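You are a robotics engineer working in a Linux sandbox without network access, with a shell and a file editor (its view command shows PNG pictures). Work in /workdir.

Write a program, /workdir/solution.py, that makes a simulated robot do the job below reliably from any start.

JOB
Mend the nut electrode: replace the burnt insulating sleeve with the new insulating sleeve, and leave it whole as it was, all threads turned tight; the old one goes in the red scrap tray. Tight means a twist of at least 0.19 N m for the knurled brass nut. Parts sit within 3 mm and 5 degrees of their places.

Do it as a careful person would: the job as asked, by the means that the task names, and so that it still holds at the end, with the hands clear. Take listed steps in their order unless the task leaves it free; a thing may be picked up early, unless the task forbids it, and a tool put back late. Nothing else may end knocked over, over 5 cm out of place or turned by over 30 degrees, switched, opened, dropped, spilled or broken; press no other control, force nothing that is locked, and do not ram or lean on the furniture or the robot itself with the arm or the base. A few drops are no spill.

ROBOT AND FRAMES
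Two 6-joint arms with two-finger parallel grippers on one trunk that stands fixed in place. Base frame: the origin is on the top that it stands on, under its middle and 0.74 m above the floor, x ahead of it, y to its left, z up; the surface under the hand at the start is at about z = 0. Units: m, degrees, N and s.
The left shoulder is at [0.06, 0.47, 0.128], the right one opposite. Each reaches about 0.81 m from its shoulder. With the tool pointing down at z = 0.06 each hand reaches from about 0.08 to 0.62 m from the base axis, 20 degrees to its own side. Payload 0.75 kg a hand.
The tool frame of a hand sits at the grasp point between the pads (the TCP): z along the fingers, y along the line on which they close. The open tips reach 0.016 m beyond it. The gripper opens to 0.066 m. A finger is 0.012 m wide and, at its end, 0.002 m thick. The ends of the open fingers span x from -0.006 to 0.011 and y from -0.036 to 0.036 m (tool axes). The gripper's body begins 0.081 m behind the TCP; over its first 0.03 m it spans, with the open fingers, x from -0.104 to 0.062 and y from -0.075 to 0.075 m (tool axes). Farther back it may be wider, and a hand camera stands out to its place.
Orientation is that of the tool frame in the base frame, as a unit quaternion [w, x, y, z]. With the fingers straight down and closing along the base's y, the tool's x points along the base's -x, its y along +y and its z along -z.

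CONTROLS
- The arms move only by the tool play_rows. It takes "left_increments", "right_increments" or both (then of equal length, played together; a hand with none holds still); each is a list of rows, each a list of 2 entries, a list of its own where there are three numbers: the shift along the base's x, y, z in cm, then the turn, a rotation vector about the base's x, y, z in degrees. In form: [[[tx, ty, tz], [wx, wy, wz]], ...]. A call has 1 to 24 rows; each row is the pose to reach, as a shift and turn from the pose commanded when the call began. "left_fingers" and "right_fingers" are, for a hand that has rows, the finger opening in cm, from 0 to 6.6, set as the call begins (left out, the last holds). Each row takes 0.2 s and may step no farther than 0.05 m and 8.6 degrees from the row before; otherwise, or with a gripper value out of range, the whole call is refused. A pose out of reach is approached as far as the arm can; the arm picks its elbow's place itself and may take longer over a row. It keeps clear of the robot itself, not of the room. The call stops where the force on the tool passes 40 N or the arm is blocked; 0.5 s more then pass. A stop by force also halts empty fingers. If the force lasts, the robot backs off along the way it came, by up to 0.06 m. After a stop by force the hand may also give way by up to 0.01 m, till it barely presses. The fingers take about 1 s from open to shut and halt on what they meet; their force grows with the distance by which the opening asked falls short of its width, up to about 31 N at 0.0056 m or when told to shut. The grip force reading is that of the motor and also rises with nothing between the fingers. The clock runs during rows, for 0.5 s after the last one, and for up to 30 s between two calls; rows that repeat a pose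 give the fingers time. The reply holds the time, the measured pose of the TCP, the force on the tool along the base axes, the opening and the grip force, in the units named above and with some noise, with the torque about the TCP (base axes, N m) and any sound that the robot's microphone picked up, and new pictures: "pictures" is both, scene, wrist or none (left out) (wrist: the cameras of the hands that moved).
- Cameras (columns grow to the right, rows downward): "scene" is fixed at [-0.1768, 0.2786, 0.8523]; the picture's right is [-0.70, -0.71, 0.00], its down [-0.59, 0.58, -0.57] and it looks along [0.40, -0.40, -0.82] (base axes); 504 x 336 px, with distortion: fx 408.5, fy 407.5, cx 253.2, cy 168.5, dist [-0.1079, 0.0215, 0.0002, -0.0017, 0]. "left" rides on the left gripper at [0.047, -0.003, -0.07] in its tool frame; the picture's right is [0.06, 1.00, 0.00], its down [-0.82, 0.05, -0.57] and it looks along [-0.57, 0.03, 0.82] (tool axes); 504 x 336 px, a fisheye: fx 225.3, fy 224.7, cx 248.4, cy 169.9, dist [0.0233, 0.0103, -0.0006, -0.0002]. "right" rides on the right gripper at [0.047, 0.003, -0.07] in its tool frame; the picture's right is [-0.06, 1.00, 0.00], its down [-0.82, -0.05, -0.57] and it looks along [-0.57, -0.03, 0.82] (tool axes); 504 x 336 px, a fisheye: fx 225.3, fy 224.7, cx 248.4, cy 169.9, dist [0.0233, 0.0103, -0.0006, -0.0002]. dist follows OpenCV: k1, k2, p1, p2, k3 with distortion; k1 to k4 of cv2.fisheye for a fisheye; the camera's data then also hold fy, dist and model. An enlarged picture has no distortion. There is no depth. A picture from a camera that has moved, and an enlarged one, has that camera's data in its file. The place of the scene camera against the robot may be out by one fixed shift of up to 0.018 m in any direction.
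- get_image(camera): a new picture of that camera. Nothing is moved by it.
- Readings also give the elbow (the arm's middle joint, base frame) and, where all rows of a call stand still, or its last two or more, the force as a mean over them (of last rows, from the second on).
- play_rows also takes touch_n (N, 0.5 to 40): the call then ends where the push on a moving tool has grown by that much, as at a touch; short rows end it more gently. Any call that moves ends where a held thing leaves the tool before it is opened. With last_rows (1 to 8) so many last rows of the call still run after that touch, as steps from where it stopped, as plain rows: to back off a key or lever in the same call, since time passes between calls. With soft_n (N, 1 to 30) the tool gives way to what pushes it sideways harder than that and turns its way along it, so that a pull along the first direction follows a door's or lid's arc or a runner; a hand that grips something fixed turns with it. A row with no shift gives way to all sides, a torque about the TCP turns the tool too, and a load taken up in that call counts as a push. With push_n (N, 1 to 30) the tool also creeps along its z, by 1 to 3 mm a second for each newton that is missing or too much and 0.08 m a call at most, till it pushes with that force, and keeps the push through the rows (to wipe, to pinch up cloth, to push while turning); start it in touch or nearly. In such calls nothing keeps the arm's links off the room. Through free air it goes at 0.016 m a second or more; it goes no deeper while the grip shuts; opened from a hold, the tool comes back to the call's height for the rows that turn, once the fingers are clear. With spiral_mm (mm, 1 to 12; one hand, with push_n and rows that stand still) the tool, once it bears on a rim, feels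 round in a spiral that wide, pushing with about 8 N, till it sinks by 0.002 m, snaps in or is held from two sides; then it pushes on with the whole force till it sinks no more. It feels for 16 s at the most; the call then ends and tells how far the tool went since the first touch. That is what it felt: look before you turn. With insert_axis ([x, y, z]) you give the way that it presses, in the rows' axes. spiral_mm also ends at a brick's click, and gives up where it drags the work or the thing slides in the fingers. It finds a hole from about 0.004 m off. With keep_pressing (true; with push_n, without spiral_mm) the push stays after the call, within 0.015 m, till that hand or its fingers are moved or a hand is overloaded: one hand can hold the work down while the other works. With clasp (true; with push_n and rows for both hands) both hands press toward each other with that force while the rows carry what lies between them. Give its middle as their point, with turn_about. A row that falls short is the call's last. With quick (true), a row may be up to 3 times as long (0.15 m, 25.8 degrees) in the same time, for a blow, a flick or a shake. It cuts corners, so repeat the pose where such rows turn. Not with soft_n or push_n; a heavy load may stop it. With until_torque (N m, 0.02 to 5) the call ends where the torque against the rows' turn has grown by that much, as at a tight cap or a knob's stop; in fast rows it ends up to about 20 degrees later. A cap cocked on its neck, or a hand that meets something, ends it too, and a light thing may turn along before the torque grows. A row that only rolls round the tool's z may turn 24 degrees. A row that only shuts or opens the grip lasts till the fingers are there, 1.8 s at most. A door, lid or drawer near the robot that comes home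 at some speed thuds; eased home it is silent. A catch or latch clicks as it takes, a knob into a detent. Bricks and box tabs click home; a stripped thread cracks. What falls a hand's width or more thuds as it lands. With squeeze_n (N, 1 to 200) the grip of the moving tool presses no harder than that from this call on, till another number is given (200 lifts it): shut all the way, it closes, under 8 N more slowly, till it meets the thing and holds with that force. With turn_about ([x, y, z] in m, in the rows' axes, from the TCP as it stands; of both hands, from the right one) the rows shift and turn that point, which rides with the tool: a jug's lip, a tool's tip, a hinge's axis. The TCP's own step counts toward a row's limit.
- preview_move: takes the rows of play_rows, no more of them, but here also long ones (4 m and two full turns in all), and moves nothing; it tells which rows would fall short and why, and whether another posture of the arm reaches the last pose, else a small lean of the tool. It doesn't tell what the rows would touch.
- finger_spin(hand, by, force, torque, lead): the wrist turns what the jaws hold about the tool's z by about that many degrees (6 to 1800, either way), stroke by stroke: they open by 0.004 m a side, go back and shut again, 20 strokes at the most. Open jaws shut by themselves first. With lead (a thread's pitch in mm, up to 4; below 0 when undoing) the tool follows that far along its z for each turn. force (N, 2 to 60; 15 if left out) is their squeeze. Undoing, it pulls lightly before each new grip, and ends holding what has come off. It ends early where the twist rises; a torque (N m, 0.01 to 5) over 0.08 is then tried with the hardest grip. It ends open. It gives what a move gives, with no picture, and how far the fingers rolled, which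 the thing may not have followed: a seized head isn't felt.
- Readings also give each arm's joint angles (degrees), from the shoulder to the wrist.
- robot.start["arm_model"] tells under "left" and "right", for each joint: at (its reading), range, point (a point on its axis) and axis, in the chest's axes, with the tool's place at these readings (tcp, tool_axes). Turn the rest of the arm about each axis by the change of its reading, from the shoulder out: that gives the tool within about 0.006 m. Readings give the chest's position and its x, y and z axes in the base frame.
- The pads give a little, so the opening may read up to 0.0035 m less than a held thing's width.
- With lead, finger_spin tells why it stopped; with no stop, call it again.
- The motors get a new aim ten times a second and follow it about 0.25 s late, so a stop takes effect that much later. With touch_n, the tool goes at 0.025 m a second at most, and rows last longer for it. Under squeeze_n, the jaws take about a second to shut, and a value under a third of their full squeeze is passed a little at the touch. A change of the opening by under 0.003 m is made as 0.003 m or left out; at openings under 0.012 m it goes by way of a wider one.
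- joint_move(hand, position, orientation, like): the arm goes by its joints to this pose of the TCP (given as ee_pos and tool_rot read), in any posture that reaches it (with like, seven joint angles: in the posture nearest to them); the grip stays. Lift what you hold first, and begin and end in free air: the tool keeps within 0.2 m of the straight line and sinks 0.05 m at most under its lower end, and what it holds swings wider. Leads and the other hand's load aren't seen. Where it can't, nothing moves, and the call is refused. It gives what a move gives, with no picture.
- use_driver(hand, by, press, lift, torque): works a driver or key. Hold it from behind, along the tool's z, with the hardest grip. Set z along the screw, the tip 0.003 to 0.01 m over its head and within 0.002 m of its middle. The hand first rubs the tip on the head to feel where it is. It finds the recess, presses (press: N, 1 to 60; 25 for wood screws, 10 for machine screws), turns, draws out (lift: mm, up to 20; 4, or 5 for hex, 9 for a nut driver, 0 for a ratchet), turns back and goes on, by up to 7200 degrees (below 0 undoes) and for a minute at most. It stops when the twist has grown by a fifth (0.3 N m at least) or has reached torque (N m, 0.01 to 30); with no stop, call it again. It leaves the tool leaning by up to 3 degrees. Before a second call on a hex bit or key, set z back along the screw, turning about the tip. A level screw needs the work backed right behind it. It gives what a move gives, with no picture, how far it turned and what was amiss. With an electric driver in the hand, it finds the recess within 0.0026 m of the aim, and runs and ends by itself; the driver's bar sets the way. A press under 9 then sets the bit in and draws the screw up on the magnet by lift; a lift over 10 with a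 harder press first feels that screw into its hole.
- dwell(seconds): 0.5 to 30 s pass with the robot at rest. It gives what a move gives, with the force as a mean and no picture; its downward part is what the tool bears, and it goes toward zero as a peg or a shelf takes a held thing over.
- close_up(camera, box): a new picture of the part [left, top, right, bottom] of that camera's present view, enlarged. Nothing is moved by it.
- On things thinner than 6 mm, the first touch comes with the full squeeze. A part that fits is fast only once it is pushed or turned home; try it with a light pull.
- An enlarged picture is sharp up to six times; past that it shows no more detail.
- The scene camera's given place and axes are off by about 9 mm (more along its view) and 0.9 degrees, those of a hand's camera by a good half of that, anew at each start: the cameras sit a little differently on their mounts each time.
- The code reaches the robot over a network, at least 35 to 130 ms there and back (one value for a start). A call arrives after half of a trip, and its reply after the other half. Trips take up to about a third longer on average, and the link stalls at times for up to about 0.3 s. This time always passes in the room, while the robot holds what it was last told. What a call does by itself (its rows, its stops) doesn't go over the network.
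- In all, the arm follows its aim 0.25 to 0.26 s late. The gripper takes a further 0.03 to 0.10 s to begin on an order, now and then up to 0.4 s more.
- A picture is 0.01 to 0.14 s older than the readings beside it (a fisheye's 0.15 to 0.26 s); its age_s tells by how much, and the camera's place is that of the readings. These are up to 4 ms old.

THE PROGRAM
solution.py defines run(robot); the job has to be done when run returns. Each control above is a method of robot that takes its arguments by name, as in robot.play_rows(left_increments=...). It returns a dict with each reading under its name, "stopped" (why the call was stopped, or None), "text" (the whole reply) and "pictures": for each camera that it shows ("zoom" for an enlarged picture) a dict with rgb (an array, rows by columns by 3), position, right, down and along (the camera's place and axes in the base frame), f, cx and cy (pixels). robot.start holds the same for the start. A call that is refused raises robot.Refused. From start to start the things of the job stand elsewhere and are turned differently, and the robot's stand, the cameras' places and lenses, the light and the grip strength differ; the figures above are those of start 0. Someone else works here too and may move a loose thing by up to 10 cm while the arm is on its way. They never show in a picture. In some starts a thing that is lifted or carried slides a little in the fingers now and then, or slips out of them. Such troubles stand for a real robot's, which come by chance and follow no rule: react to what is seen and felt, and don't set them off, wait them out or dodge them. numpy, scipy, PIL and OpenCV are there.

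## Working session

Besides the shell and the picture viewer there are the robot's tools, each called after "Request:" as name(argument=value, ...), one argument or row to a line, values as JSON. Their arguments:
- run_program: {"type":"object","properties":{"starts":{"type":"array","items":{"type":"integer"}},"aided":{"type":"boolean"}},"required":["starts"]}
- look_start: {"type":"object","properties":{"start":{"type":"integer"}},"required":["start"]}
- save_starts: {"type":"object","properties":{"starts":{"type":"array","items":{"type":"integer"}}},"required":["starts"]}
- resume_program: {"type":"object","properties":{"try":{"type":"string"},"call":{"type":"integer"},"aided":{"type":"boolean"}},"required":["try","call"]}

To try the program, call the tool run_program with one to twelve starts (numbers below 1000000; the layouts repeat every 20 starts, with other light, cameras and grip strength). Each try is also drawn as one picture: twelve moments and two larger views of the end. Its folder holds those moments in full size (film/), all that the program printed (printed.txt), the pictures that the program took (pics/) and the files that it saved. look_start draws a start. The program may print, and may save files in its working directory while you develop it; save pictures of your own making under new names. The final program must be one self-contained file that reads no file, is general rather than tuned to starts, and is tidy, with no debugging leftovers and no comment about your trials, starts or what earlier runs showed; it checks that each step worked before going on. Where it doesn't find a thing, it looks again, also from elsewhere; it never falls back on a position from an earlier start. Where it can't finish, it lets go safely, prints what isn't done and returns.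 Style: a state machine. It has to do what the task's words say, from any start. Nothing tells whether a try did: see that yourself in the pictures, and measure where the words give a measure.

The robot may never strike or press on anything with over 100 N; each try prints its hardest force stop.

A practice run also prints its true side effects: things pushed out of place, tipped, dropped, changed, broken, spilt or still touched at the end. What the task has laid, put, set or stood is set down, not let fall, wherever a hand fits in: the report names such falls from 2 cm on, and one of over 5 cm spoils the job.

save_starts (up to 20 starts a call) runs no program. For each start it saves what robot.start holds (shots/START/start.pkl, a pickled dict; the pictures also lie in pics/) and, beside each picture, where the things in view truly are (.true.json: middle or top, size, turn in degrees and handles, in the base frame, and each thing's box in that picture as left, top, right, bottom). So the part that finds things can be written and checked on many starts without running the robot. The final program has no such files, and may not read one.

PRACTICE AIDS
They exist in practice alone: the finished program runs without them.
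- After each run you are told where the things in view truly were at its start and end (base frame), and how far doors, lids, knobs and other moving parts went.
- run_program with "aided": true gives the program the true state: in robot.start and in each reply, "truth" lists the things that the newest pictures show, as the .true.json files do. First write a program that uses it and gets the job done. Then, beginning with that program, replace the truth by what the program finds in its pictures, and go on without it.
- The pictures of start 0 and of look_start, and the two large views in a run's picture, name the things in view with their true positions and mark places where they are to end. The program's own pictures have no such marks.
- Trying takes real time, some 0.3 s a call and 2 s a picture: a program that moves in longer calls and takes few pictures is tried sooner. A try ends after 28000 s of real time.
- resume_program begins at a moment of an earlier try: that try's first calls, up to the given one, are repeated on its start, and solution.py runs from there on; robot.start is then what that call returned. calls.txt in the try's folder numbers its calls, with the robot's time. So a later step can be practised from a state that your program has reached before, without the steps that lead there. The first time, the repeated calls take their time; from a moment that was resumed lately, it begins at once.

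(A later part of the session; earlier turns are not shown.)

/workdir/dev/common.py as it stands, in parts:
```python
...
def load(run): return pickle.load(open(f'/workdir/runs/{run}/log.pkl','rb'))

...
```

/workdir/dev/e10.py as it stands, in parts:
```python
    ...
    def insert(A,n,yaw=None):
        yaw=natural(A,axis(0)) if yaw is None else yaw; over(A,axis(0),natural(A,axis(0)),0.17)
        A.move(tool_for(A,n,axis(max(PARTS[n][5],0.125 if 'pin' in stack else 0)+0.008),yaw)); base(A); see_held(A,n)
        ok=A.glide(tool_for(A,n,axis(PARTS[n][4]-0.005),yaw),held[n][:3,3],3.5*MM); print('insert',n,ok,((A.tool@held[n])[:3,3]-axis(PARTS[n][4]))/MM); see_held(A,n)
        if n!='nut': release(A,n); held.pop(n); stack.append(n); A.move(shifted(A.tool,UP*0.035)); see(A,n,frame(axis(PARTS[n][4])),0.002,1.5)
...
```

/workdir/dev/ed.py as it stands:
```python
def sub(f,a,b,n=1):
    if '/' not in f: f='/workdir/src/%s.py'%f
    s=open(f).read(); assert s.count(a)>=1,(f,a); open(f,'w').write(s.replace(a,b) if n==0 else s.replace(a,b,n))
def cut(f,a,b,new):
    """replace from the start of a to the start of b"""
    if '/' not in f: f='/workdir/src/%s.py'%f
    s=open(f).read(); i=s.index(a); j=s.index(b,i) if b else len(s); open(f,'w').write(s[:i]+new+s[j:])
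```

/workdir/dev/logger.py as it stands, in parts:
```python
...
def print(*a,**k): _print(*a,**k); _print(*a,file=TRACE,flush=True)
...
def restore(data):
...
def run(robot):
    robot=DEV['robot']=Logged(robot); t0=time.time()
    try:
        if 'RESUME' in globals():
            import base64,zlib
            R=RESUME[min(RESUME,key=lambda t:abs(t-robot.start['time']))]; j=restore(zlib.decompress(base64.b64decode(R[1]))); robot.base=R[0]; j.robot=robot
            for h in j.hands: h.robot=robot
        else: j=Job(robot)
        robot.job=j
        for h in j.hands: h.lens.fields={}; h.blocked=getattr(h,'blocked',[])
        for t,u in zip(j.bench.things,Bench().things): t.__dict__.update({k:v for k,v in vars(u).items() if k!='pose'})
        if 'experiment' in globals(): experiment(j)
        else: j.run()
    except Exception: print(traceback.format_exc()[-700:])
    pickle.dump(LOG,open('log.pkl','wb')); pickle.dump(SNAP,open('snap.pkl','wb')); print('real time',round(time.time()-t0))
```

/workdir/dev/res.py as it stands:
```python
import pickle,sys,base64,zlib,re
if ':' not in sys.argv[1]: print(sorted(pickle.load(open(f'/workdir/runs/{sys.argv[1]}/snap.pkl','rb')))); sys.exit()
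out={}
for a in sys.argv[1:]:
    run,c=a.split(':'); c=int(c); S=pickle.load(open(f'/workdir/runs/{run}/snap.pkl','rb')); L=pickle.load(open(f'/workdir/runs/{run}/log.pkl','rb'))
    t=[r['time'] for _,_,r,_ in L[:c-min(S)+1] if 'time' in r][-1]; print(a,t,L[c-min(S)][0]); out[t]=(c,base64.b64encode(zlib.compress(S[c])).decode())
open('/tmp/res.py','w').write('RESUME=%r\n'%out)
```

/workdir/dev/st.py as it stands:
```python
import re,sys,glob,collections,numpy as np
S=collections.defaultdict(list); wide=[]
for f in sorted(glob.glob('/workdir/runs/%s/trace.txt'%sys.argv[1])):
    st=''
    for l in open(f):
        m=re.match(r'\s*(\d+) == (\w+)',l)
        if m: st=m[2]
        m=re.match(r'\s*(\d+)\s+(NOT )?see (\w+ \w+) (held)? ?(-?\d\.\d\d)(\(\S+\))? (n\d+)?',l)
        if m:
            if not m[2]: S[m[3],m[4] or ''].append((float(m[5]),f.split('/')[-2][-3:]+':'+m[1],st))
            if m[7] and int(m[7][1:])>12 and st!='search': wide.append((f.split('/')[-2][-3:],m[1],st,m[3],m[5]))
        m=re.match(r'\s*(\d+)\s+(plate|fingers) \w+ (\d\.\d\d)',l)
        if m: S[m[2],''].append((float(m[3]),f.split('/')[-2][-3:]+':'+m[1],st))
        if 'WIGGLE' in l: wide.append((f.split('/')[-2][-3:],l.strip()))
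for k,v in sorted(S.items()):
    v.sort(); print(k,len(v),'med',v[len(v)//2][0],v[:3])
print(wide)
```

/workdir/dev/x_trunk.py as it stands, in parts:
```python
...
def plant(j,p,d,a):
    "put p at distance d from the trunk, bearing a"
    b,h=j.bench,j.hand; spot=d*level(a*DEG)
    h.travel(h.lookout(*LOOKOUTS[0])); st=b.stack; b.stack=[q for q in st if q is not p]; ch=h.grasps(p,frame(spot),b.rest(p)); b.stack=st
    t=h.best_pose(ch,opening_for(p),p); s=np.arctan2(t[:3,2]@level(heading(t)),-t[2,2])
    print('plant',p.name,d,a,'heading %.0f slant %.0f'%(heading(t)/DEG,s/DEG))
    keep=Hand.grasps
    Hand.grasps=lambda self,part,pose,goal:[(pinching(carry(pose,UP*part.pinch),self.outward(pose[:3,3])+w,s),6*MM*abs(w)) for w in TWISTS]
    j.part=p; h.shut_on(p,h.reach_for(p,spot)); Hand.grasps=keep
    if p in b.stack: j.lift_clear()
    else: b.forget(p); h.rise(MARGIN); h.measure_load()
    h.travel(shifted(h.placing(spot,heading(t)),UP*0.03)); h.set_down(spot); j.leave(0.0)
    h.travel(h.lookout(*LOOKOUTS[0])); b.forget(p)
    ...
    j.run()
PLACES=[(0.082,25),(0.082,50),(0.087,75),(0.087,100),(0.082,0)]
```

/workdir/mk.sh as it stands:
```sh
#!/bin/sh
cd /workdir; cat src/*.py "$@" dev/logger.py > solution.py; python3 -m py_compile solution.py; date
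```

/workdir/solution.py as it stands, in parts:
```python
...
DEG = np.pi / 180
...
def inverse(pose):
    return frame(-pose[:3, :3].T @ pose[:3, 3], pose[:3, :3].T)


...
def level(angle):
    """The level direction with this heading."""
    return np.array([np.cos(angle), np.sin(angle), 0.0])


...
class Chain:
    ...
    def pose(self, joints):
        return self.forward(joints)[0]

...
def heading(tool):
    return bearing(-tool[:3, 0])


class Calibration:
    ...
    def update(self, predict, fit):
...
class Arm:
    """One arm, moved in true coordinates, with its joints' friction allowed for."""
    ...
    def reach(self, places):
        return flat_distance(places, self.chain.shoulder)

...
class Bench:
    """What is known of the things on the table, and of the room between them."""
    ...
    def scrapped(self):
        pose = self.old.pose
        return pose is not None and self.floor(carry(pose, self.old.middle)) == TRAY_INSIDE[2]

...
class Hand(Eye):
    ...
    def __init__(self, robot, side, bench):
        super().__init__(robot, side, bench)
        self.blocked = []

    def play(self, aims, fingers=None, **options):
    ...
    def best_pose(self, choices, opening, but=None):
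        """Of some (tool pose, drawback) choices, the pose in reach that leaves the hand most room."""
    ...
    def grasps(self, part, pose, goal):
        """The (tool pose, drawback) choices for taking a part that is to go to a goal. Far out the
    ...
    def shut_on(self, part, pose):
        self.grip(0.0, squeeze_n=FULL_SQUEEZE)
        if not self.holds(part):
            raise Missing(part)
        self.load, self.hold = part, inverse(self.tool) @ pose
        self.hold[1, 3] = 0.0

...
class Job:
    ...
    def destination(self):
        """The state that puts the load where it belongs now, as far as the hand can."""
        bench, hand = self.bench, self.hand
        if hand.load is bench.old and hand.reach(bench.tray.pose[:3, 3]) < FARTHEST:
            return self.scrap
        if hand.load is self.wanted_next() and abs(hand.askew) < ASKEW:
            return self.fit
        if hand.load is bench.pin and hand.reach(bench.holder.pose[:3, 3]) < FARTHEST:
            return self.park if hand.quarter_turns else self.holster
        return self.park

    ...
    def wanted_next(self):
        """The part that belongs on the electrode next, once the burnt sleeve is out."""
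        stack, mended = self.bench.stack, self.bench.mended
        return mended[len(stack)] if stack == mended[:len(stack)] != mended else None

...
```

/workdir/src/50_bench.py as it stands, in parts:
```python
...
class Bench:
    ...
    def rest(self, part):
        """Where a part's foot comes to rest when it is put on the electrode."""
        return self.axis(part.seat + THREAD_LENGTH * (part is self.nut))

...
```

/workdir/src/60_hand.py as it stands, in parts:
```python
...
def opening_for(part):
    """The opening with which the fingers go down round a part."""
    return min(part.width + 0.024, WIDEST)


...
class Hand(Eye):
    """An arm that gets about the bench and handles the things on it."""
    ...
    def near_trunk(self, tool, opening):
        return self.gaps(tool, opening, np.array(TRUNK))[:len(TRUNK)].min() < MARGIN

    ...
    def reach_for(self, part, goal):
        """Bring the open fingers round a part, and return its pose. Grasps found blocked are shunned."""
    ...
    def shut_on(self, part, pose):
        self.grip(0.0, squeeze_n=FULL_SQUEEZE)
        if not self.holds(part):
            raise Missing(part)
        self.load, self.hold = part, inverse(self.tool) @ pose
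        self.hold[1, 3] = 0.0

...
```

```bash
cd /workdir && T=runs/045_start307/trace.txt; awk '/plant brass nut 0.082 50/{f=1} f{print; n++} n>26{exit}' $T | cut -c1-175; echo ...; awk '/== pick_up spatter/{f=1} f{print; n++} n>26{exit}' $T | cut -c1-175
```

```text
plant brass nut 0.082 50 heading -136 slant 35
 839    heading -44 twist 30 tilt 35 gap 15 room gap 136 at [188.  20.  81.]
 842    plate left 0.90 [-0.01 -0.22  0.34  0.28 -0.04  0.03] E [190.85  17.06]
 843    NOT see brass nut  0.39  [0.54 0.09 0.23] lean 0.1 at [191.39  17.15  60.23] T [0.2, 0.02] z0.066 tilt 0 yaw 24.0
  plant failed the brass nut isn't where it should be
 843 == recover brass nut t=978
  fitted True
 848    heading -141 twist -45 tilt 35 gap 6 room gap 185 at [25. 86. 21.]
plant brass nut 0.087 75 heading -141 slant 35
 848    heading -44 twist 30 tilt 35 gap 15 room gap 136 at [188.  20.  81.]
 851    plate left 0.90 [ 0.49 -0.24  0.26  0.19 -0.04  0.03] E [190.94  16.96]
 852    NOT see brass nut  0.41  [0.17 0.08 0.56] lean 0.1 at [191.11  17.05  60.56] T [0.2, 0.02] z0.066 tilt 0 yaw 24.0
  plant failed the brass nut isn't where it should be
 852 == recover brass nut t=989
  fitted True
 857    heading -56 twist 45 tilt 35 gap 12 room gap 185 at [-17.  89.  21.]
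plant brass nut 0.087 100 heading -56 slant 35
 857    heading -44 twist 30 tilt 35 gap 15 room gap 136 at [188.  20.  81.]
 860    plate left 0.87 [ 0.14 -0.05 -0.06  0.24 -0.02  0.03] E [190.96  16.95]
 861    NOT see brass nut  0.40  [-0.    0.13  0.66] lean 0.1 at [190.96  17.07  60.66] T [0.2, 0.02] z0.066 tilt 0 yaw 24.0
  plant failed the brass nut isn't where it should be
 861 == recover brass nut t=1000
  fitted True
 866    heading -177 twist -90 tilt 35 gap -5 room gap 149 at [86.  0. 21.]
plant brass nut 0.082 0 heading -177 slant 35
 866    heading -104 twist -30 tilt 35 gap 15 room gap 95 at [192.  21.  81.]
 869    plate left 0.94 [-0.05 -0.06 -0.16  0.16 -0.05 -0.06] E [191.03  16.93]
...
1018 == pick_up spatter ring t=1179
1018    heading -33 twist 45 tilt 35 gap 28 room gap 146 at [130. 133.  20.]
1023    see spatter ring  0.96  [ 2.26 -1.96 -0.23] lean 0.2 at [135.34 128.72  -0.23] T [0.142, 0.131] z0.0 tilt 0 yaw -168.0
1028    glide True 5 miss [-1.18  0.89 -0.33] push 1.9
1029    shut spatter ring 49.6 hold [ 7.44  0.   18.66] askew -34 j [ 95.   7. 135. -61.  35. 111.]
1030 == park spatter ring t=1193
1030    heading -116 twist -30 tilt 34 gap 54 room gap 91 at [ 82. 189.  20.]
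1033    see spatter ring held 0.92  [ 0.4   0.41 -0.01] lean 0.3 at [ 80.71 187.29  68.  ] T [0.088, 0.189] z0.068 tilt 0 yaw 107.0
1034    heading -116 twist -30 tilt 34 gap 53 room gap 91 at [ 82. 188.  20.]
1041    glide False 6 miss [-0.04 -0.63 11.98] push 11.2
1045    see spatter ring  0.97  [-0.18 -0.6  -0.4 ] lean 0.2 at [ 79.78 183.77  -0.4 ] T [0.087, 0.186] z0.0 tilt 0 yaw 106.0
1045 == pick_up spatter ring t=1210
1045    heading -116 twist -30 tilt 35 gap 54 room gap 95 at [ 81. 187.  20.]
1049    see spatter ring  0.97  [ 0.   -0.04 -0.55] lean 0.1 at [ 79.78 183.73  -0.55] T [0.087, 0.186] z0.0 tilt 0 yaw 106.0
1055    glide True 6 miss [ 0.17 -0.98  0.78] push 0.4
1056    shut spatter ring 49.6 hold [ 9.88  0.   18.73] askew -34 j [  68.   -6.  151.   66.   26. -111.]
1057 == park spatter ring t=1222
1057    heading -116 twist -30 tilt 34 gap 54 room gap 96 at [ 81. 187.  21.]
1059    see spatter ring held 0.94  [ 0.09 -0.14 -0.21] lean 0.1 at [ 79.67 186.47  69.79] T [0.086, 0.188] z0.07 tilt 0 yaw 108.0
1060    heading -116 twist -30 tilt 34 gap 54 room gap 96 at [ 81. 187.  21.]
1067    glide False 6 miss [ 0.53 -1.11 11.83] push 16.1
1071    see spatter ring  0.97  [-0.14 -0.41 -0.02] lean 0.1 at [ 80.39 183.49  -0.02] T [0.087, 0.186] z0.0 tilt 0 yaw 106.0
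1071 == pick_up spatter ring t=1235
1071    heading -116 twist -30 tilt 35 gap 53 room gap 95 at [ 82. 187.  20.]
1075    see spatter ring  0.93  [-0.15  0.44 -0.25] lean 0.1 at [ 80.23 183.92  -0.25] T [0.087, 0.186] z0.0 tilt 0 yaw 106.0
1082    glide True 7 miss [ 0.01  0.01 -0.31] push 2.2
1083    shut spatter ring 49.6 hold [ 9.13  0.   18.32] askew -35 j [  69.   -6.  152.   68.   25. -112.]
```

```bash
cd /workdir && python3 - <<'E'
import sys; sys.path.insert(0,'dev')
from ed import *
sub('dev/x_trunk.py','''    j.part=p; h.shut_on(p,h.reach_for(p,spot)); Hand.grasps=keep
''','''    j.part=p; seat=p.seat; p.seat=b.rest(p)[2]
    try: h.shut_on(p,h.reach_for(p,spot))
    finally: Hand.grasps=keep; p.seat=seat
''')
sub('dev/x_trunk.py','PLACES=[(0.082,25),','PLACES=[')
E
./mk.sh /tmp/res.py dev/x_trunk.py
```

```text
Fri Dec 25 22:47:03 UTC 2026
```

Request:
resume_program(
  try="038_start307",
  call=514,
  aided=true,
)

```text
start 307: the program ran to its end; ended at 1600 s after 1076 calls; force stops 0; side effects: none; picture: runs/046_start307/film.png
truly, at the start (base frame, m): new insulating sleeve middle [0.105, 0.043, 0.019], turned -129.0 degrees; black guide pin middle [0.2, 0.02, 0.096], turned -90.0 degrees; copper head middle [0.2, 0.02, 0.087], turned -90.0 degrees; white spatter ring middle [0.2, 0.02, 0.087], turned -90.0 degrees; knurled brass nut middle [0.2, 0.02, 0.07], turned -90.0 degrees; scrap top [0.147, -0.287, 0.004], turned -115.0 degrees; leaflet middle [0.439, 0.082, 0.133], turned -87.0 degrees; pin holder middle [0.22, 0.16, 0.011], turned -90.0 degrees; red scrap tray middle [0.147, -0.287, 0.015], turned -115.0 degrees
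truly, at the end (base frame, m): black guide pin middle [0.2, 0.02, 0.096], turned -88.0 degrees; copper head middle [0.2, 0.02, 0.087], turned -87.0 degrees; white spatter ring middle [0.201, 0.02, 0.087], turned -106.0 degrees; knurled brass nut middle [0.2, 0.02, 0.07], turned -147.0 degrees; burnt insulating sleeve middle [0.151, -0.268, 0.023], turned -98.0 degrees; scrap top [0.148, -0.286, 0.004], turned -115.0 degrees; leaflet middle [0.439, 0.082, 0.133], turned -87.0 degrees; red scrap tray middle [0.148, -0.286, 0.015], turned -115.0 degrees; pin holder middle [0.22, 0.159, 0.011], turned -90.0 degrees
as it lay True
plant brass nut 0.082 50 heading -136 slant 35
  fitted True
plant brass nut 0.087 75 heading -81 slant 18
  fitted True
plant brass nut 0.087 100 heading -56 slant 35
  fitted True
plant brass nut 0.082 0 heading -27 slant 0
  fitted True
The electrode is mended.
real time 1009
```

```bash
cd /workdir && python3 - <<'E'
import sys; sys.path.insert(0,'dev')
from ed import *
sub('70_job','''        """The state that puts the load where it belongs now, as far as the hand can."""
        bench, hand = self.bench, self.hand
''','''        """The state that puts the load where it belongs now, as far as the hand can.
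        After two attempts with one hold, the load is put aside, to be taken anew."""
        bench, hand = self.bench, self.hand
        hand.attempts += 1
        if hand.attempts > 2:
            return self.park
''')
sub('60_hand','''        self.blocked = []
''','''        self.blocked, self.attempts = [], 0
''')
sub('60_hand','''        self.load, self.hold = part, inverse(self.tool) @ pose
''','''        self.load, self.hold, self.attempts = part, inverse(self.tool) @ pose, 0
''')
sub('dev/logger.py',"h.blocked=getattr(h,'blocked',[])","h.blocked=getattr(h,'blocked',[]); h.attempts=0")
E
./mk.sh; mkdir -p /tmp/o && cd /tmp/o && cat > g.py <<'E'
import sys,glob,pickle; sys.path.insert(0,'/workdir')
import solution as S, numpy as np
from solution import *
S.say=lambda *a:None
S.Arm.allowed=lambda s,a:True
seen=set()
for r in sorted(glob.glob('/workdir/runs/04[1]_*')+glob.glob('/workdir/runs/03[4]_*')+glob.glob('/workdir/runs/02[3-6]_*'),reverse=True):
    lay=int(r.split('start')[1])%20
    try: SN=pickle.load(open(r+'/snap.pkl','rb'))
    except Exception: continue
    if lay in seen or len(SN)<22: continue
    seen.add(lay); out=[]
    for c,d in SN.items():
        j=S.restore(d); b=j.bench
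        for t,u in zip(b.things,Bench().things): t.__dict__.update({k:v for k,v in vars(u).items() if k!='pose'})
        p=j.wanted_next()
        if j.uncalibrated or j.hand.load or not p or p.pose is None or not b.scrapped(): continue
        pl=[p.pose[:3,3],b.rest(p)]; h=min(j.hands,key=lambda h:h.reach(pl).max())
        t=h.best_pose(h.grasps(p,p.pose,b.rest(p)),opening_for(p),p)
        out.append('%s %2.0f%s'%(p.name.split()[-1],np.arctan2(t[:3,2]@level(heading(t)),-t[2,2])/DEG,'T' if h.near_trunk(t,opening_for(p)) else ' '))
    S._print(lay,' | '.join(out))
E
python3 g.py
```

```text
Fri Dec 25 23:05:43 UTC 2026mkdir: cannot create directory ‘/tmp/o’: File exists
python3.13: can't open file '/workdir/g.py': [Errno 2] No such file or directory
```

```bash
mkdir -p /tmp/off && cd /tmp/off && cat > g.py <<'E'
import sys,glob,pickle; sys.path.insert(0,'/workdir')
import solution as S, numpy as np
from solution import *
S.say=lambda *a:None
S.Arm.allowed=lambda s,a:True
seen=set()
for r in sorted(glob.glob('/workdir/runs/04[1]_*')+glob.glob('/workdir/runs/03[4]_*')+glob.glob('/workdir/runs/02[3-6]_*'),reverse=True):
    lay=int(r.split('start')[1])%20
    try: SN=pickle.load(open(r+'/snap.pkl','rb'))
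    except Exception: continue
    if lay in seen or len(SN)<22: continue
    seen.add(lay); out=[]
    for c,d in SN.items():
        j=S.restore(d); b=j.bench
        for t,u in zip(b.things,Bench().things): t.__dict__.update({k:v for k,v in vars(u).items() if k!='pose'})
        p=j.wanted_next()
        if j.uncalibrated or j.hand.load or not p or p.pose is None or not b.scrapped(): continue
        pl=[p.pose[:3,3],b.rest(p)]; h=min(j.hands,key=lambda h:h.reach(pl).max())
        t=h.best_pose(h.grasps(p,p.pose,b.rest(p)),opening_for(p),p)
        out.append('%s %2.0f%s'%(p.name.split()[-1],np.arctan2(t[:3,2]@level(heading(t)),-t[2,2])/DEG,'T' if h.near_trunk(t,opening_for(p)) else ' '))
    S._print(lay,' | '.join(out))
E
python3 g.py
```

```text
19 sleeve  2  | pin  5  | head  0  | nut  0  | ring  0  | ring  0 
7 sleeve  0T | pin  0  | head  0  | nut  0T | ring  0  | ring  0  | ring  0 
12 sleeve  0  | pin  0  | head  0  | nut  0  | ring  0  | ring  0 
5 sleeve  0  | pin  0  | head  0  | nut  0T | ring  0  | ring  0 
1 sleeve  6  | pin  9  | head  0  | nut  0  | ring  0  | ring  0 
0 sleeve  0  | pin  0  | head  0  | nut  0  | ring  0T | ring  0T
18 sleeve  6  | pin  9  | head  0  | nut  0  | ring  0  | ring  0 
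17 sleeve  0  | pin  0  | head  0  | nut  0  | ring  0  | ring  0 
16 sleeve  1  | pin  4  | head  0  | nut  0  | ring  0  | ring  0 
15 sleeve  0  | pin  0  | head  0  | nut  0T | ring  0  | ring  0 
14 sleeve  0T | pin 10  | head  0  | nut  0  | ring  0  | ring  0 
13 sleeve  0T | pin  0  | head  0  | nut  0  | ring  0  | ring  0 
11 sleeve  0  | pin  0  | head  0  | nut  0  | ring  0  | ring  0 
10 sleeve  0  | sleeve  0  | pin  1  | head  0  | nut  0  | ring  0  | ring  0 
9 sleeve  0  | pin  0  | head  0  | nut  0T | ring  0  | ring  0 
8 sleeve  0  | sleeve -11  | sleeve -14  | sleeve  0  | pin  0  | head  0  | nut  0T | ring  0  | ring  0  | ring  0 
6 sleeve  0  | pin  0  | pin  8  | pin 10  | pin 12  | pin 15  | pin  0  | pin  0  | pin  0  | pin  0 
3 sleeve  0  | sleeve  0  | sleeve -18  | sleeve -18  | sleeve -18  | sleeve 11  | sleeve  0  | sleeve  0  | sleeve  0 
2 sleeve  0T | pin 15  | pin 12  | pin 11  | pin 11  | pin 11  | pin 12  | pin 13 
```

Request:
run_program(
  starts=[419,414,413,407,427,402,416,409,405,400,433,447],
  aided=true,
)

```text
start 419: the program ran to its end; ended at 858 s after 682 calls; force stops 0; side effects: none; picture: runs/047_start419/film.png
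truly, at the start (base frame, m): new insulating sleeve middle [0.249, 0.05, 0.019], turned 38.0 degrees; black guide pin middle [0.25, -0.03, 0.096], turned -90.0 degrees; copper head middle [0.25, -0.03, 0.087], turned -90.0 degrees; white spatter ring middle [0.25, -0.03, 0.087], turned -90.0 degrees; knurled brass nut middle [0.25, -0.03, 0.07], turned -90.0 degrees; scrap top [0.141, -0.277, 0.004], turned -98.0 degrees; leaflet middle [0.473, 0.026, 0.133], turned -94.0 degrees; pin holder middle [0.27, 0.11, 0.011], turned -90.0 degrees; red scrap tray middle [0.141, -0.277, 0.015], turned -98.0 degrees
truly, at the end (base frame, m): new insulating sleeve middle [0.25, -0.03, 0.069], turned 33.0 degrees; black guide pin middle [0.249, -0.03, 0.096], turned -84.0 degrees; copper head middle [0.25, -0.03, 0.087], turned -26.0 degrees; white spatter ring middle [0.25, -0.03, 0.087], turned -92.0 degrees; knurled brass nut middle [0.25, -0.03, 0.07], turned -87.0 degrees; burnt insulating sleeve middle [0.142, -0.258, 0.023], turned -88.0 degrees; scrap top [0.141, -0.277, 0.004], turned -98.0 degrees; red scrap tray middle [0.141, -0.277, 0.015], turned -98.0 degrees; leaflet middle [0.473, 0.026, 0.133], turned -94.0 degrees; pin holder middle [0.27, 0.11, 0.011], turned -90.0 degrees
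The electrode is mended.
real time 795

start 414: the program ran to its end; ended at 788 s after 677 calls; force stops 0; side effects: none; picture: runs/047_start414/film.png
truly, at the start (base frame, m): new insulating sleeve middle [0.082, 0.006, 0.019], turned -145.0 degrees; black guide pin middle [0.3, -0.03, 0.096], turned -90.0 degrees; copper head middle [0.3, -0.03, 0.087], turned -90.0 degrees; white spatter ring middle [0.3, -0.03, 0.087], turned -90.0 degrees; knurled brass nut middle [0.3, -0.03, 0.07], turned -90.0 degrees; scrap top [0.202, -0.185, 0.004], turned -93.0 degrees; pin holder middle [0.32, 0.11, 0.011], turned -90.0 degrees; leaflet middle [0.512, -0.008, 0.133], turned -93.0 degrees; red scrap tray middle [0.202, -0.185, 0.015], turned -93.0 degrees
truly, at the end (base frame, m): black guide pin middle [0.3, -0.03, 0.096], turned -89.0 degrees; copper head middle [0.301, -0.03, 0.087], turned -67.0 degrees; white spatter ring middle [0.302, -0.03, 0.087], turned -90.0 degrees; knurled brass nut middle [0.3, -0.03, 0.07], turned -96.0 degrees; burnt insulating sleeve middle [0.2, -0.185, 0.023], turned -84.0 degrees; scrap top [0.202, -0.184, 0.004], turned -93.0 degrees; red scrap tray middle [0.202, -0.184, 0.015], turned -93.0 degrees; pin holder middle [0.321, 0.109, 0.011], turned -90.0 degrees; leaflet middle [0.512, -0.008, 0.133], turned -93.0 degrees
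The electrode is mended.
real time 703

start 413: the program ran to its end; ended at 774 s after 690 calls; force stops 0; side effects: none; picture: runs/047_start413/film.png
truly, at the start (base frame, m): new insulating sleeve middle [0.035, 0.114, 0.019], turned -56.0 degrees; black guide pin middle [0.15, 0.02, 0.096], turned -90.0 degrees; copper head middle [0.15, 0.02, 0.087], turned -90.0 degrees; white spatter ring middle [0.15, 0.02, 0.087], turned -90.0 degrees; knurled brass nut middle [0.15, 0.02, 0.07], turned -90.0 degrees; scrap top [0.107, -0.156, 0.004], turned -115.0 degrees; leaflet middle [0.341, 0.07, 0.133], turned -86.0 degrees; pin holder middle [0.17, 0.16, 0.011], turned -90.0 degrees; red scrap tray middle [0.107, -0.156, 0.015], turned -115.0 degrees
truly, at the end (base frame, m): copper head middle [0.15, 0.02, 0.087], turned -90.0 degrees; white spatter ring middle [0.15, 0.019, 0.087], turned 88.0 degrees; knurled brass nut middle [0.15, 0.02, 0.07], turned -101.0 degrees; burnt insulating sleeve middle [0.109, -0.148, 0.023], turned -88.0 degrees; scrap top [0.107, -0.156, 0.004], turned -115.0 degrees; leaflet middle [0.341, 0.07, 0.133], turned -86.0 degrees
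The electrode is mended.
real time 755

start 407: the program ran to its end; ended at 794 s after 681 calls; force stops 0; side effects: none; picture: runs/047_start407/film.png
truly, at the start (base frame, m): new insulating sleeve middle [0.105, 0.043, 0.019], turned -129.0 degrees; black guide pin middle [0.2, 0.02, 0.096], turned -90.0 degrees; copper head middle [0.2, 0.02, 0.087], turned -90.0 degrees; white spatter ring middle [0.2, 0.02, 0.087], turned -90.0 degrees; knurled brass nut middle [0.2, 0.02, 0.07], turned -90.0 degrees; scrap top [0.147, -0.287, 0.004], turned -115.0 degrees; leaflet middle [0.439, 0.082, 0.133], turned -87.0 degrees; pin holder middle [0.22, 0.16, 0.011], turned -90.0 degrees; red scrap tray middle [0.147, -0.287, 0.015], turned -115.0 degrees
truly, at the end (base frame, m): black guide pin middle [0.2, 0.02, 0.096], turned -90.0 degrees; copper head middle [0.2, 0.02, 0.087], turned -86.0 degrees; white spatter ring middle [0.201, 0.02, 0.087], turned -85.0 degrees; knurled brass nut middle [0.2, 0.02, 0.07], turned -87.0 degrees; burnt insulating sleeve middle [0.15, -0.269, 0.023], turned -97.0 degrees; scrap top [0.148, -0.286, 0.004], turned -115.0 degrees; leaflet middle [0.439, 0.082, 0.133], turned -87.0 degrees; red scrap tray middle [0.148, -0.286, 0.015], turned -115.0 degrees; pin holder middle [0.221, 0.159, 0.011], turned -90.0 degrees
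The electrode is mended.
real time 739

start 427: the program ran to its end; ended at 849 s after 698 calls; force stops 0; side effects: none; picture: runs/047_start427/film.png
truly, at the start (base frame, m): new insulating sleeve middle [0.105, 0.043, 0.019], turned -129.0 degrees; black guide pin middle [0.2, 0.02, 0.096], turned -90.0 degrees; copper head middle [0.2, 0.02, 0.087], turned -90.0 degrees; white spatter ring middle [0.2, 0.02, 0.087], turned -90.0 degrees; knurled brass nut middle [0.2, 0.02, 0.07], turned -90.0 degrees; scrap top [0.147, -0.287, 0.004], turned -115.0 degrees; leaflet middle [0.439, 0.082, 0.133], turned -87.0 degrees; pin holder middle [0.22, 0.16, 0.011], turned -90.0 degrees; red scrap tray middle [0.147, -0.287, 0.015], turned -115.0 degrees
truly, at the end (base frame, m): copper head middle [0.2, 0.021, 0.087], turned -88.0 degrees; white spatter ring middle [0.2, 0.02, 0.087], turned -41.0 degrees; knurled brass nut middle [0.2, 0.02, 0.07], turned -25.0 degrees; burnt insulating sleeve middle [0.152, -0.266, 0.023], turned -97.0 degrees; scrap top [0.148, -0.286, 0.004], turned -115.0 degrees; leaflet middle [0.439, 0.082, 0.133], turned -87.0 degrees; red scrap tray middle [0.148, -0.286, 0.015], turned -115.0 degrees; pin holder middle [0.22, 0.161, 0.011], turned -90.0 degrees
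The electrode is mended.
real time 775

start 402: the program ran to its end; ended at 781 s after 715 calls; force stops 0; side effects: none; picture: runs/047_start402/film.png
truly, at the start (base frame, m): new insulating sleeve middle [0.059, 0.12, 0.019], turned 69.0 degrees; black guide pin middle [0.25, 0.02, 0.096], turned -90.0 degrees; copper head middle [0.25, 0.02, 0.087], turned -90.0 degrees; white spatter ring middle [0.25, 0.02, 0.087], turned -90.0 degrees; knurled brass nut middle [0.25, 0.02, 0.07], turned -90.0 degrees; scrap top [0.106, -0.243, 0.004], turned -81.0 degrees; pin holder middle [0.27, 0.16, 0.011], turned -90.0 degrees; leaflet middle [0.461, 0.01, 0.133], turned -88.0 degrees; red scrap tray middle [0.106, -0.243, 0.015], turned -81.0 degrees
truly, at the end (base frame, m): black guide pin middle [0.25, 0.02, 0.096], turned -91.0 degrees; copper head middle [0.25, 0.02, 0.087], turned -72.0 degrees; white spatter ring middle [0.25, 0.02, 0.087], turned -86.0 degrees; knurled brass nut middle [0.25, 0.02, 0.07], turned -90.0 degrees; burnt insulating sleeve middle [0.105, -0.233, 0.023], turned -80.0 degrees; scrap top [0.106, -0.243, 0.004], turned -81.0 degrees; pin holder middle [0.27, 0.161, 0.011], turned -90.0 degrees; leaflet middle [0.461, 0.01, 0.133], turned -88.0 degrees
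The electrode is mended.
real time 755

start 416: the program ran to its end; ended at 795 s after 677 calls; force stops 0; side effects: none; picture: runs/047_start416/film.png
truly, at the start (base frame, m): new insulating sleeve middle [0.198, 0.091, 0.019], turned 110.0 degrees; black guide pin middle [0.25, -0.03, 0.096], turned -90.0 degrees; copper head middle [0.25, -0.03, 0.087], turned -90.0 degrees; white spatter ring middle [0.25, -0.03, 0.087], turned -90.0 degrees; knurled brass nut middle [0.25, -0.03, 0.07], turned -90.0 degrees; scrap top [0.274, -0.344, 0.004], turned -74.0 degrees; leaflet middle [0.421, 0.015, 0.133], turned -86.0 degrees; red scrap tray middle [0.274, -0.344, 0.015], turned -74.0 degrees; pin holder middle [0.27, 0.11, 0.011], turned -90.0 degrees
truly, at the end (base frame, m): new insulating sleeve middle [0.25, -0.03, 0.069], turned 123.0 degrees; black guide pin middle [0.25, -0.03, 0.096], turned -88.0 degrees; copper head middle [0.25, -0.031, 0.087], turned 167.0 degrees; white spatter ring middle [0.25, -0.03, 0.087], turned -90.0 degrees; knurled brass nut middle [0.25, -0.03, 0.07], turned -94.0 degrees; burnt insulating sleeve middle [0.274, -0.346, 0.023], turned -126.0 degrees; scrap top [0.275, -0.344, 0.004], turned -74.0 degrees; red scrap tray middle [0.275, -0.344, 0.015], turned -74.0 degrees; pin holder middle [0.269, 0.11, 0.011], turned -90.0 degrees; leaflet middle [0.421, 0.015, 0.133], turned -86.0 degrees
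pick_up: something has been moved
The electrode is mended.
real time 736

start 409: the program ran to its end; ended at 808 s after 719 calls; force stops 0; side effects: none; picture: runs/047_start409/film.png
truly, at the start (base frame, m): new insulating sleeve middle [0.198, -0.083, 0.019], turned 25.0 degrees; black guide pin middle [0.25, 0.02, 0.096], turned -90.0 degrees; copper head middle [0.25, 0.02, 0.087], turned -90.0 degrees; white spatter ring middle [0.25, 0.02, 0.087], turned -90.0 degrees; knurled brass nut middle [0.25, 0.02, 0.07], turned -90.0 degrees; scrap top [0.216, -0.296, 0.004], turned -78.0 degrees; pin holder middle [0.27, 0.16, 0.011], turned -90.0 degrees; leaflet middle [0.469, -0.046, 0.133], turned -85.0 degrees; red scrap tray middle [0.216, -0.296, 0.015], turned -78.0 degrees
truly, at the end (base frame, m): black guide pin middle [0.25, 0.021, 0.096], turned -90.0 degrees; copper head middle [0.25, 0.02, 0.087], turned -89.0 degrees; white spatter ring middle [0.25, 0.02, 0.087], turned -88.0 degrees; knurled brass nut middle [0.25, 0.02, 0.07], turned -99.0 degrees; burnt insulating sleeve middle [0.221, -0.288, 0.023], turned -109.0 degrees; scrap top [0.216, -0.296, 0.004], turned -78.0 degrees; red scrap tray middle [0.216, -0.296, 0.015], turned -78.0 degrees; pin holder middle [0.27, 0.161, 0.011], turned -90.0 degrees; leaflet middle [0.469, -0.046, 0.133], turned -85.0 degrees
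The electrode is mended.
real time 760

start 405: the program ran to its end; ended at 778 s after 698 calls; force stops 0; side effects: none; picture: runs/047_start405/film.png
truly, at the start (base frame, m): new insulating sleeve middle [0.092, 0.22, 0.019], turned 130.0 degrees; black guide pin middle [0.25, 0.02, 0.096], turned -90.0 degrees; copper head middle [0.25, 0.02, 0.087], turned -90.0 degrees; white spatter ring middle [0.25, 0.02, 0.087], turned -90.0 degrees; knurled brass nut middle [0.25, 0.02, 0.07], turned -90.0 degrees; scrap top [0.218, -0.134, 0.004], turned -98.0 degrees; leaflet middle [0.42, -0.007, 0.133], turned -94.0 degrees; red scrap tray middle [0.218, -0.134, 0.015], turned -98.0 degrees; pin holder middle [0.27, 0.16, 0.011], turned -90.0 degrees
truly, at the end (base frame, m): black guide pin middle [0.249, 0.02, 0.096], turned -86.0 degrees; copper head middle [0.25, 0.02, 0.087], turned -78.0 degrees; white spatter ring middle [0.249, 0.02, 0.087], turned -116.0 degrees; knurled brass nut middle [0.25, 0.02, 0.07], turned -83.0 degrees; burnt insulating sleeve middle [0.213, -0.133, 0.023], turned -92.0 degrees; scrap top [0.219, -0.134, 0.004], turned -98.0 degrees; pin holder middle [0.271, 0.159, 0.011], turned -90.0 degrees; red scrap tray middle [0.219, -0.134, 0.015], turned -98.0 degrees; leaflet middle [0.42, -0.007, 0.133], turned -94.0 degrees
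The electrode is mended.
real time 689

start 400: the program ran to its end; ended at 791 s after 714 calls; force stops 0; side effects: none; picture: runs/047_start400/film.png
truly, at the start (base frame, m): new insulating sleeve middle [0.189, 0.099, 0.019], turned -161.0 degrees; black guide pin middle [0.25, 0.02, 0.096], turned -90.0 degrees; copper head middle [0.25, 0.02, 0.087], turned -90.0 degrees; white spatter ring middle [0.25, 0.02, 0.087], turned -90.0 degrees; knurled brass nut middle [0.25, 0.02, 0.07], turned -90.0 degrees; scrap top [0.162, -0.273, 0.004], turned -72.0 degrees; pin holder middle [0.27, 0.16, 0.011], turned -90.0 degrees; leaflet middle [0.476, 0.051, 0.133], turned -93.0 degrees; red scrap tray middle [0.162, -0.273, 0.015], turned -72.0 degrees
truly, at the end (base frame, m): black guide pin middle [0.25, 0.02, 0.096], turned -89.0 degrees; copper head middle [0.25, 0.02, 0.087], turned -89.0 degrees; white spatter ring middle [0.25, 0.02, 0.087], turned -86.0 degrees; knurled brass nut middle [0.25, 0.02, 0.07], turned -121.0 degrees; burnt insulating sleeve middle [0.166, -0.252, 0.023], turned -94.0 degrees; scrap top [0.162, -0.273, 0.004], turned -72.0 degrees; pin holder middle [0.27, 0.16, 0.011], turned -90.0 degrees; leaflet middle [0.476, 0.051, 0.133], turned -93.0 degrees; red scrap tray middle [0.162, -0.273, 0.015], turned -72.0 degrees
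The electrode is mended.
real time 740

start 433: the program ran to its end; ended at 822 s after 703 calls; force stops 0; side effects: none; picture: runs/047_start433/film.png
truly, at the start (base frame, m): new insulating sleeve middle [0.035, 0.114, 0.019], turned -56.0 degrees; black guide pin middle [0.15, 0.02, 0.096], turned -90.0 degrees; copper head middle [0.15, 0.02, 0.087], turned -90.0 degrees; white spatter ring middle [0.15, 0.02, 0.087], turned -90.0 degrees; knurled brass nut middle [0.15, 0.02, 0.07], turned -90.0 degrees; scrap top [0.107, -0.156, 0.004], turned -115.0 degrees; leaflet middle [0.341, 0.07, 0.133], turned -86.0 degrees; pin holder middle [0.17, 0.16, 0.011], turned -90.0 degrees; red scrap tray middle [0.107, -0.156, 0.015], turned -115.0 degrees
truly, at the end (base frame, m): black guide pin middle [0.15, 0.02, 0.096], turned -91.0 degrees; copper head middle [0.151, 0.02, 0.087], turned 163.0 degrees; white spatter ring middle [0.152, 0.02, 0.087], turned -133.0 degrees; knurled brass nut middle [0.15, 0.02, 0.07], turned -103.0 degrees; burnt insulating sleeve middle [0.113, -0.145, 0.023], turned -93.0 degrees; scrap top [0.107, -0.156, 0.004], turned -115.0 degrees; leaflet middle [0.341, 0.07, 0.133], turned -86.0 degrees; pin holder middle [0.171, 0.161, 0.011], turned -90.0 degrees
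The electrode is mended.
real time 733

start 447: the program ran to its end; ended at 854 s after 694 calls; force stops 0; side effects: none; picture: runs/047_start447/film.png
truly, at the start (base frame, m): new insulating sleeve middle [0.105, 0.043, 0.019], turned -129.0 degrees; black guide pin middle [0.2, 0.02, 0.096], turned -90.0 degrees; copper head middle [0.2, 0.02, 0.087], turned -90.0 degrees; white spatter ring middle [0.2, 0.02, 0.087], turned -90.0 degrees; knurled brass nut middle [0.2, 0.02, 0.07], turned -90.0 degrees; scrap top [0.147, -0.287, 0.004], turned -115.0 degrees; leaflet middle [0.439, 0.082, 0.133], turned -87.0 degrees; pin holder middle [0.22, 0.16, 0.011], turned -90.0 degrees; red scrap tray middle [0.147, -0.287, 0.015], turned -115.0 degrees
truly, at the end (base frame, m): copper head middle [0.2, 0.02, 0.087], turned -90.0 degrees; white spatter ring middle [0.2, 0.021, 0.087], turned -88.0 degrees; knurled brass nut middle [0.2, 0.02, 0.07], turned -118.0 degrees; burnt insulating sleeve middle [0.157, -0.268, 0.023], turned -100.0 degrees; scrap top [0.148, -0.287, 0.004], turned -115.0 degrees; leaflet middle [0.439, 0.082, 0.133], turned -87.0 degrees; red scrap tray middle [0.148, -0.287, 0.015], turned -115.0 degrees; pin holder middle [0.22, 0.161, 0.011], turned -90.0 degrees
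The electrode is mended.
real time 782
```

```bash
cd /workdir && cp -r src dev/old/src_047; grep -h "WIGGLE\|   !" runs/047_*/trace.txt | cut -c1-110 | sed 's/^ *[0-9]* *//' | sort | uniq -c | sort -rn | head -8; echo; grep -H "heading" runs/047_*/trace.txt | awk '{for(i=1;i<=NF;i++) if($i=="tilt" && $(i+1)>11) print}' | cut -c1-130; echo; python3 dev/st.py '047_*' | tail -22 | cut -c1-170; python3 - <<'E'
import pickle,glob
for r in sorted(glob.glob('/workdir/runs/047_*')):
    L=pickle.load(open(r+'/log.pkl','rb')); p=[(x[3].get('state'),'fall short' in x[2]['text']) for x in L if x[0]=='preview_move']
    print(r[-3:],len(p),[s for s,b in p if b][:6],end=' | ')
E
```

```text
('brass nut', '') 72 med 0.72 [(0.61, '409:109', 'unscrew'), (0.62, '402:510', 'tighten'), (0.64, '402:655', 'tighten')]
('brass nut', 'held') 48 med 0.71 [(0.65, '416:136', 'lift_clear'), (0.66, '402:145', 'lift_clear'), (0.66, '413:148', 'lift_clear')]
('burnt sleeve', '') 25 med 0.86 [(0.55, '419:674', 'search'), (0.65, '414:270', 'take_off'), (0.68, '407:275', 'take_off')]
('burnt sleeve', 'held') 24 med 0.85 [(0.68, '416:281', 'scrap'), (0.71, '414:286', 'lift_clear'), (0.76, '419:280', 'lift_clear')]
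('copper head', '') 49 med 0.82 [(0.67, '416:435', 'fit'), (0.7, '416:168', 'take_off'), (0.71, '402:189', 'take_off')]
('copper head', 'held') 48 med 0.86 [(0.65, '414:191', 'lift_clear'), (0.65, '416:177', 'lift_clear'), (0.68, '416:192', 'lift_clear')]
('fingers', '') 24 med 0.99 [(0.95, '409:33', 'calibrate'), (0.96, '407:33', 'calibrate'), (0.97, '419:33', 'calibrate')]
('guide pin', '') 48 med 0.9 [(0.7, '413:374', 'pick_up'), (0.75, '414:264', 'holster'), (0.77, '414:356', 'pick_up')]
('guide pin', 'held') 65 med 0.88 [(0.79, '413:395', 'fit'), (0.81, '405:381', 'fit'), (0.81, '414:376', 'fit')]
('new sleeve', '') 45 med 0.86 [(0.76, '419:23', 'calibrate'), (0.77, '402:333', 'pick_up'), (0.77, '409:23', 'calibrate')]
('new sleeve', 'held') 13 med 0.92 [(0.45, '400:345', 'fit'), (0.84, '400:346', 'fit'), (0.85, '414:334', 'fit')]
('pin holder', '') 29 med 0.91 [(0.85, '402:22', 'calibrate'), (0.86, '409:22', 'calibrate'), (0.87, '405:22', 'calibrate')]
('plate', '') 225 med 0.94 [(0.18, '427:42', 'calibrate'), (0.24, '447:38', 'calibrate'), (0.26, '447:36', 'calibrate')]
('spatter ring', '') 48 med 0.96 [(0.87, '414:638', 'pick_up'), (0.88, '419:666', 'fit'), (0.89, '414:50', 'take_off')]
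('spatter ring', 'held') 48 med 0.94 [(0.87, '416:72', 'park'), (0.89, '416:67', 'lift_clear'), (0.9, '414:72', 'park')]
[('400', '346', 'fit', 'new sleeve', '0.84')]
400 34 [] | 402 33 ['park', 'park'] | 405 28 ['park'] | 407 9 [] | 409 34 [] | 413 24 [] | 414 8 [] | 416 3 [] | 419 1 [] | 427 9 [] | 433 25 [] | 447 8 [] | 
```

```bash
cd /workdir && sed -n '3,28p' runs/047_start447/trace.txt | grep -v "found\|see" | cut -c1-120; echo; sed -n '3,28p' runs/047_start427/trace.txt | grep -v "found\|see"| cut -c1-120; python3 - <<'E'
import pickle,cv2,numpy as np
t=[]
for r,cs in (('447',(35,36,37,38)),('427',(41,42,43,44))):
    L=pickle.load(open(f'/workdir/runs/047_start{r}/log.pkl','rb')); row=[]
    for c in cs:
        p=L[c][2].get('pictures') or {}
        a=cv2.resize(np.asarray(next(iter(p.values()))['rgb'])[...,::-1],(315,210)) if p else np.zeros((210,315,3),np.uint8)
        cv2.putText(a,f'{r}:{c}',(3,16),0,0.55,(0,255,255),2); row.append(a)
    t.append(np.hstack(row))
cv2.imwrite('/tmp/a.png',np.vstack(t))
E
```

```text
   6 == calibrate None t=13
  12    fingers left 0.99
  15    plate left 0.97 [-2.72  5.56  7.95 -0.76  2.39  1.58] E [192.27  14.27]
  17    plate left 0.99 [ 0.17 -0.95  0.39  0.5   0.31  0.24] E [191.74  15.67]
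  19    plate left 1.00 [-0.74 -1.46 -0.83  0.14  0.01 -0.01] E [190.74  17.56]
  27 == calibrate None t=45
  33    fingers right 0.99
  36    plate right 0.26 [-468.79  -24.55  -32.92   -3.7   -47.64   72.88] E [190.74  17.56]
  37    plate right 0.43 [ 31.39  14.7    1.33  -1.39 -49.8   72.61] E [190.74  17.56]
  38    plate right 0.24 [-660.05   52.5    21.98   -0.28   53.88  -74.97] E [190.74  17.56]
  41    plate right 0.66 [-23.79  33.55   0.28  -1.78  -0.46  -4.06] E [197.47  20.27]
  43    plate right 1.00 [-1.47  2.98  2.81 -0.27  0.44  0.86] E [195.12  19.3 ]
  45    plate right 1.00 [-2.11 -0.11 -0.69 -0.46 -0.86 -0.61] E [193.31  18.92]
  52 == take_off spatter ring t=83
  55    heading -74 twist 0 tilt 0 gap 14 room gap 122 at [194.  16. 100.]
  57    plate left 0.96 [-0.19  0.54 -0.05  0.2   0.18  0.08] E [193.15  18.95]
  63    glide True 5 miss [ 0.27  1.28 -0.02] push 1.4
  64    shut spatter ring 49.0 hold [ 2.08  0.   19.47] askew 1 j [74. 26. 78. -3. 76. -1.]
  64 == lift_clear spatter ring t=100

   6 == calibrate None t=14
  12    fingers left 1.00
  15    plate left 0.93 [-2.82  6.32  7.35 -1.2   2.47  1.18] E [192.03  14.75]
  17    plate left 0.98 [-0.46 -0.9   0.49  0.28  0.22  0.09] E [191.75  16.68]
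  19    plate left 0.98 [ 0.7   0.13 -0.3   0.08  0.3   0.17] E [192.52  16.96]
  27 == calibrate None t=45
  33    fingers right 0.99
  36    plate right 0.45 [25.86 34.28 10.22 -2.67 -2.36  1.16] E [192.52  16.96]
  37    plate right 0.32 [624.31 -62.61 -47.8   -5.02  25.76 -48.93] E [192.52  16.96]
  38    plate right 0.37 [-189.47   61.63   66.3    -1.91    4.12   -2.15] E [192.52  16.96]
  41    plate right 0.54 [-22.78  35.14  13.69   0.3    1.59  -4.37] E [192.52  16.96]
  42    plate right 0.18 [212.19 376.45 265.46  -3.59  30.06 -38.6 ] E [192.52  16.96]
  45    plate right 0.87 [24.77 26.56 -1.46 -4.12  3.37 -0.61] E [192.64  17.23]
  47    plate right 0.98 [-0.64  1.81  1.94  0.11  0.41  0.64] E [191.23  16.81]
  49    plate right 0.96 [-1.97  0.55 -0.59 -0.22 -0.46 -0.24] E [191.41  16.74]
  55 == take_off spatter ring t=90
  58    heading -74 twist 0 tilt 0 gap 14 room gap 127 at [192.  13. 100.]
  60    plate left 0.94 [-0.29 -0.71 -0.11  0.22  0.21  0.17] E [189.07  17.07]
  67    glide True 6 miss [-0.04  0.15  0.19] push 2.0
  68    shut spatter ring 49.3 hold [ 3.16  0.   19.99] askew 0 j [74. 26. 78. -2. 75. -1.]
```

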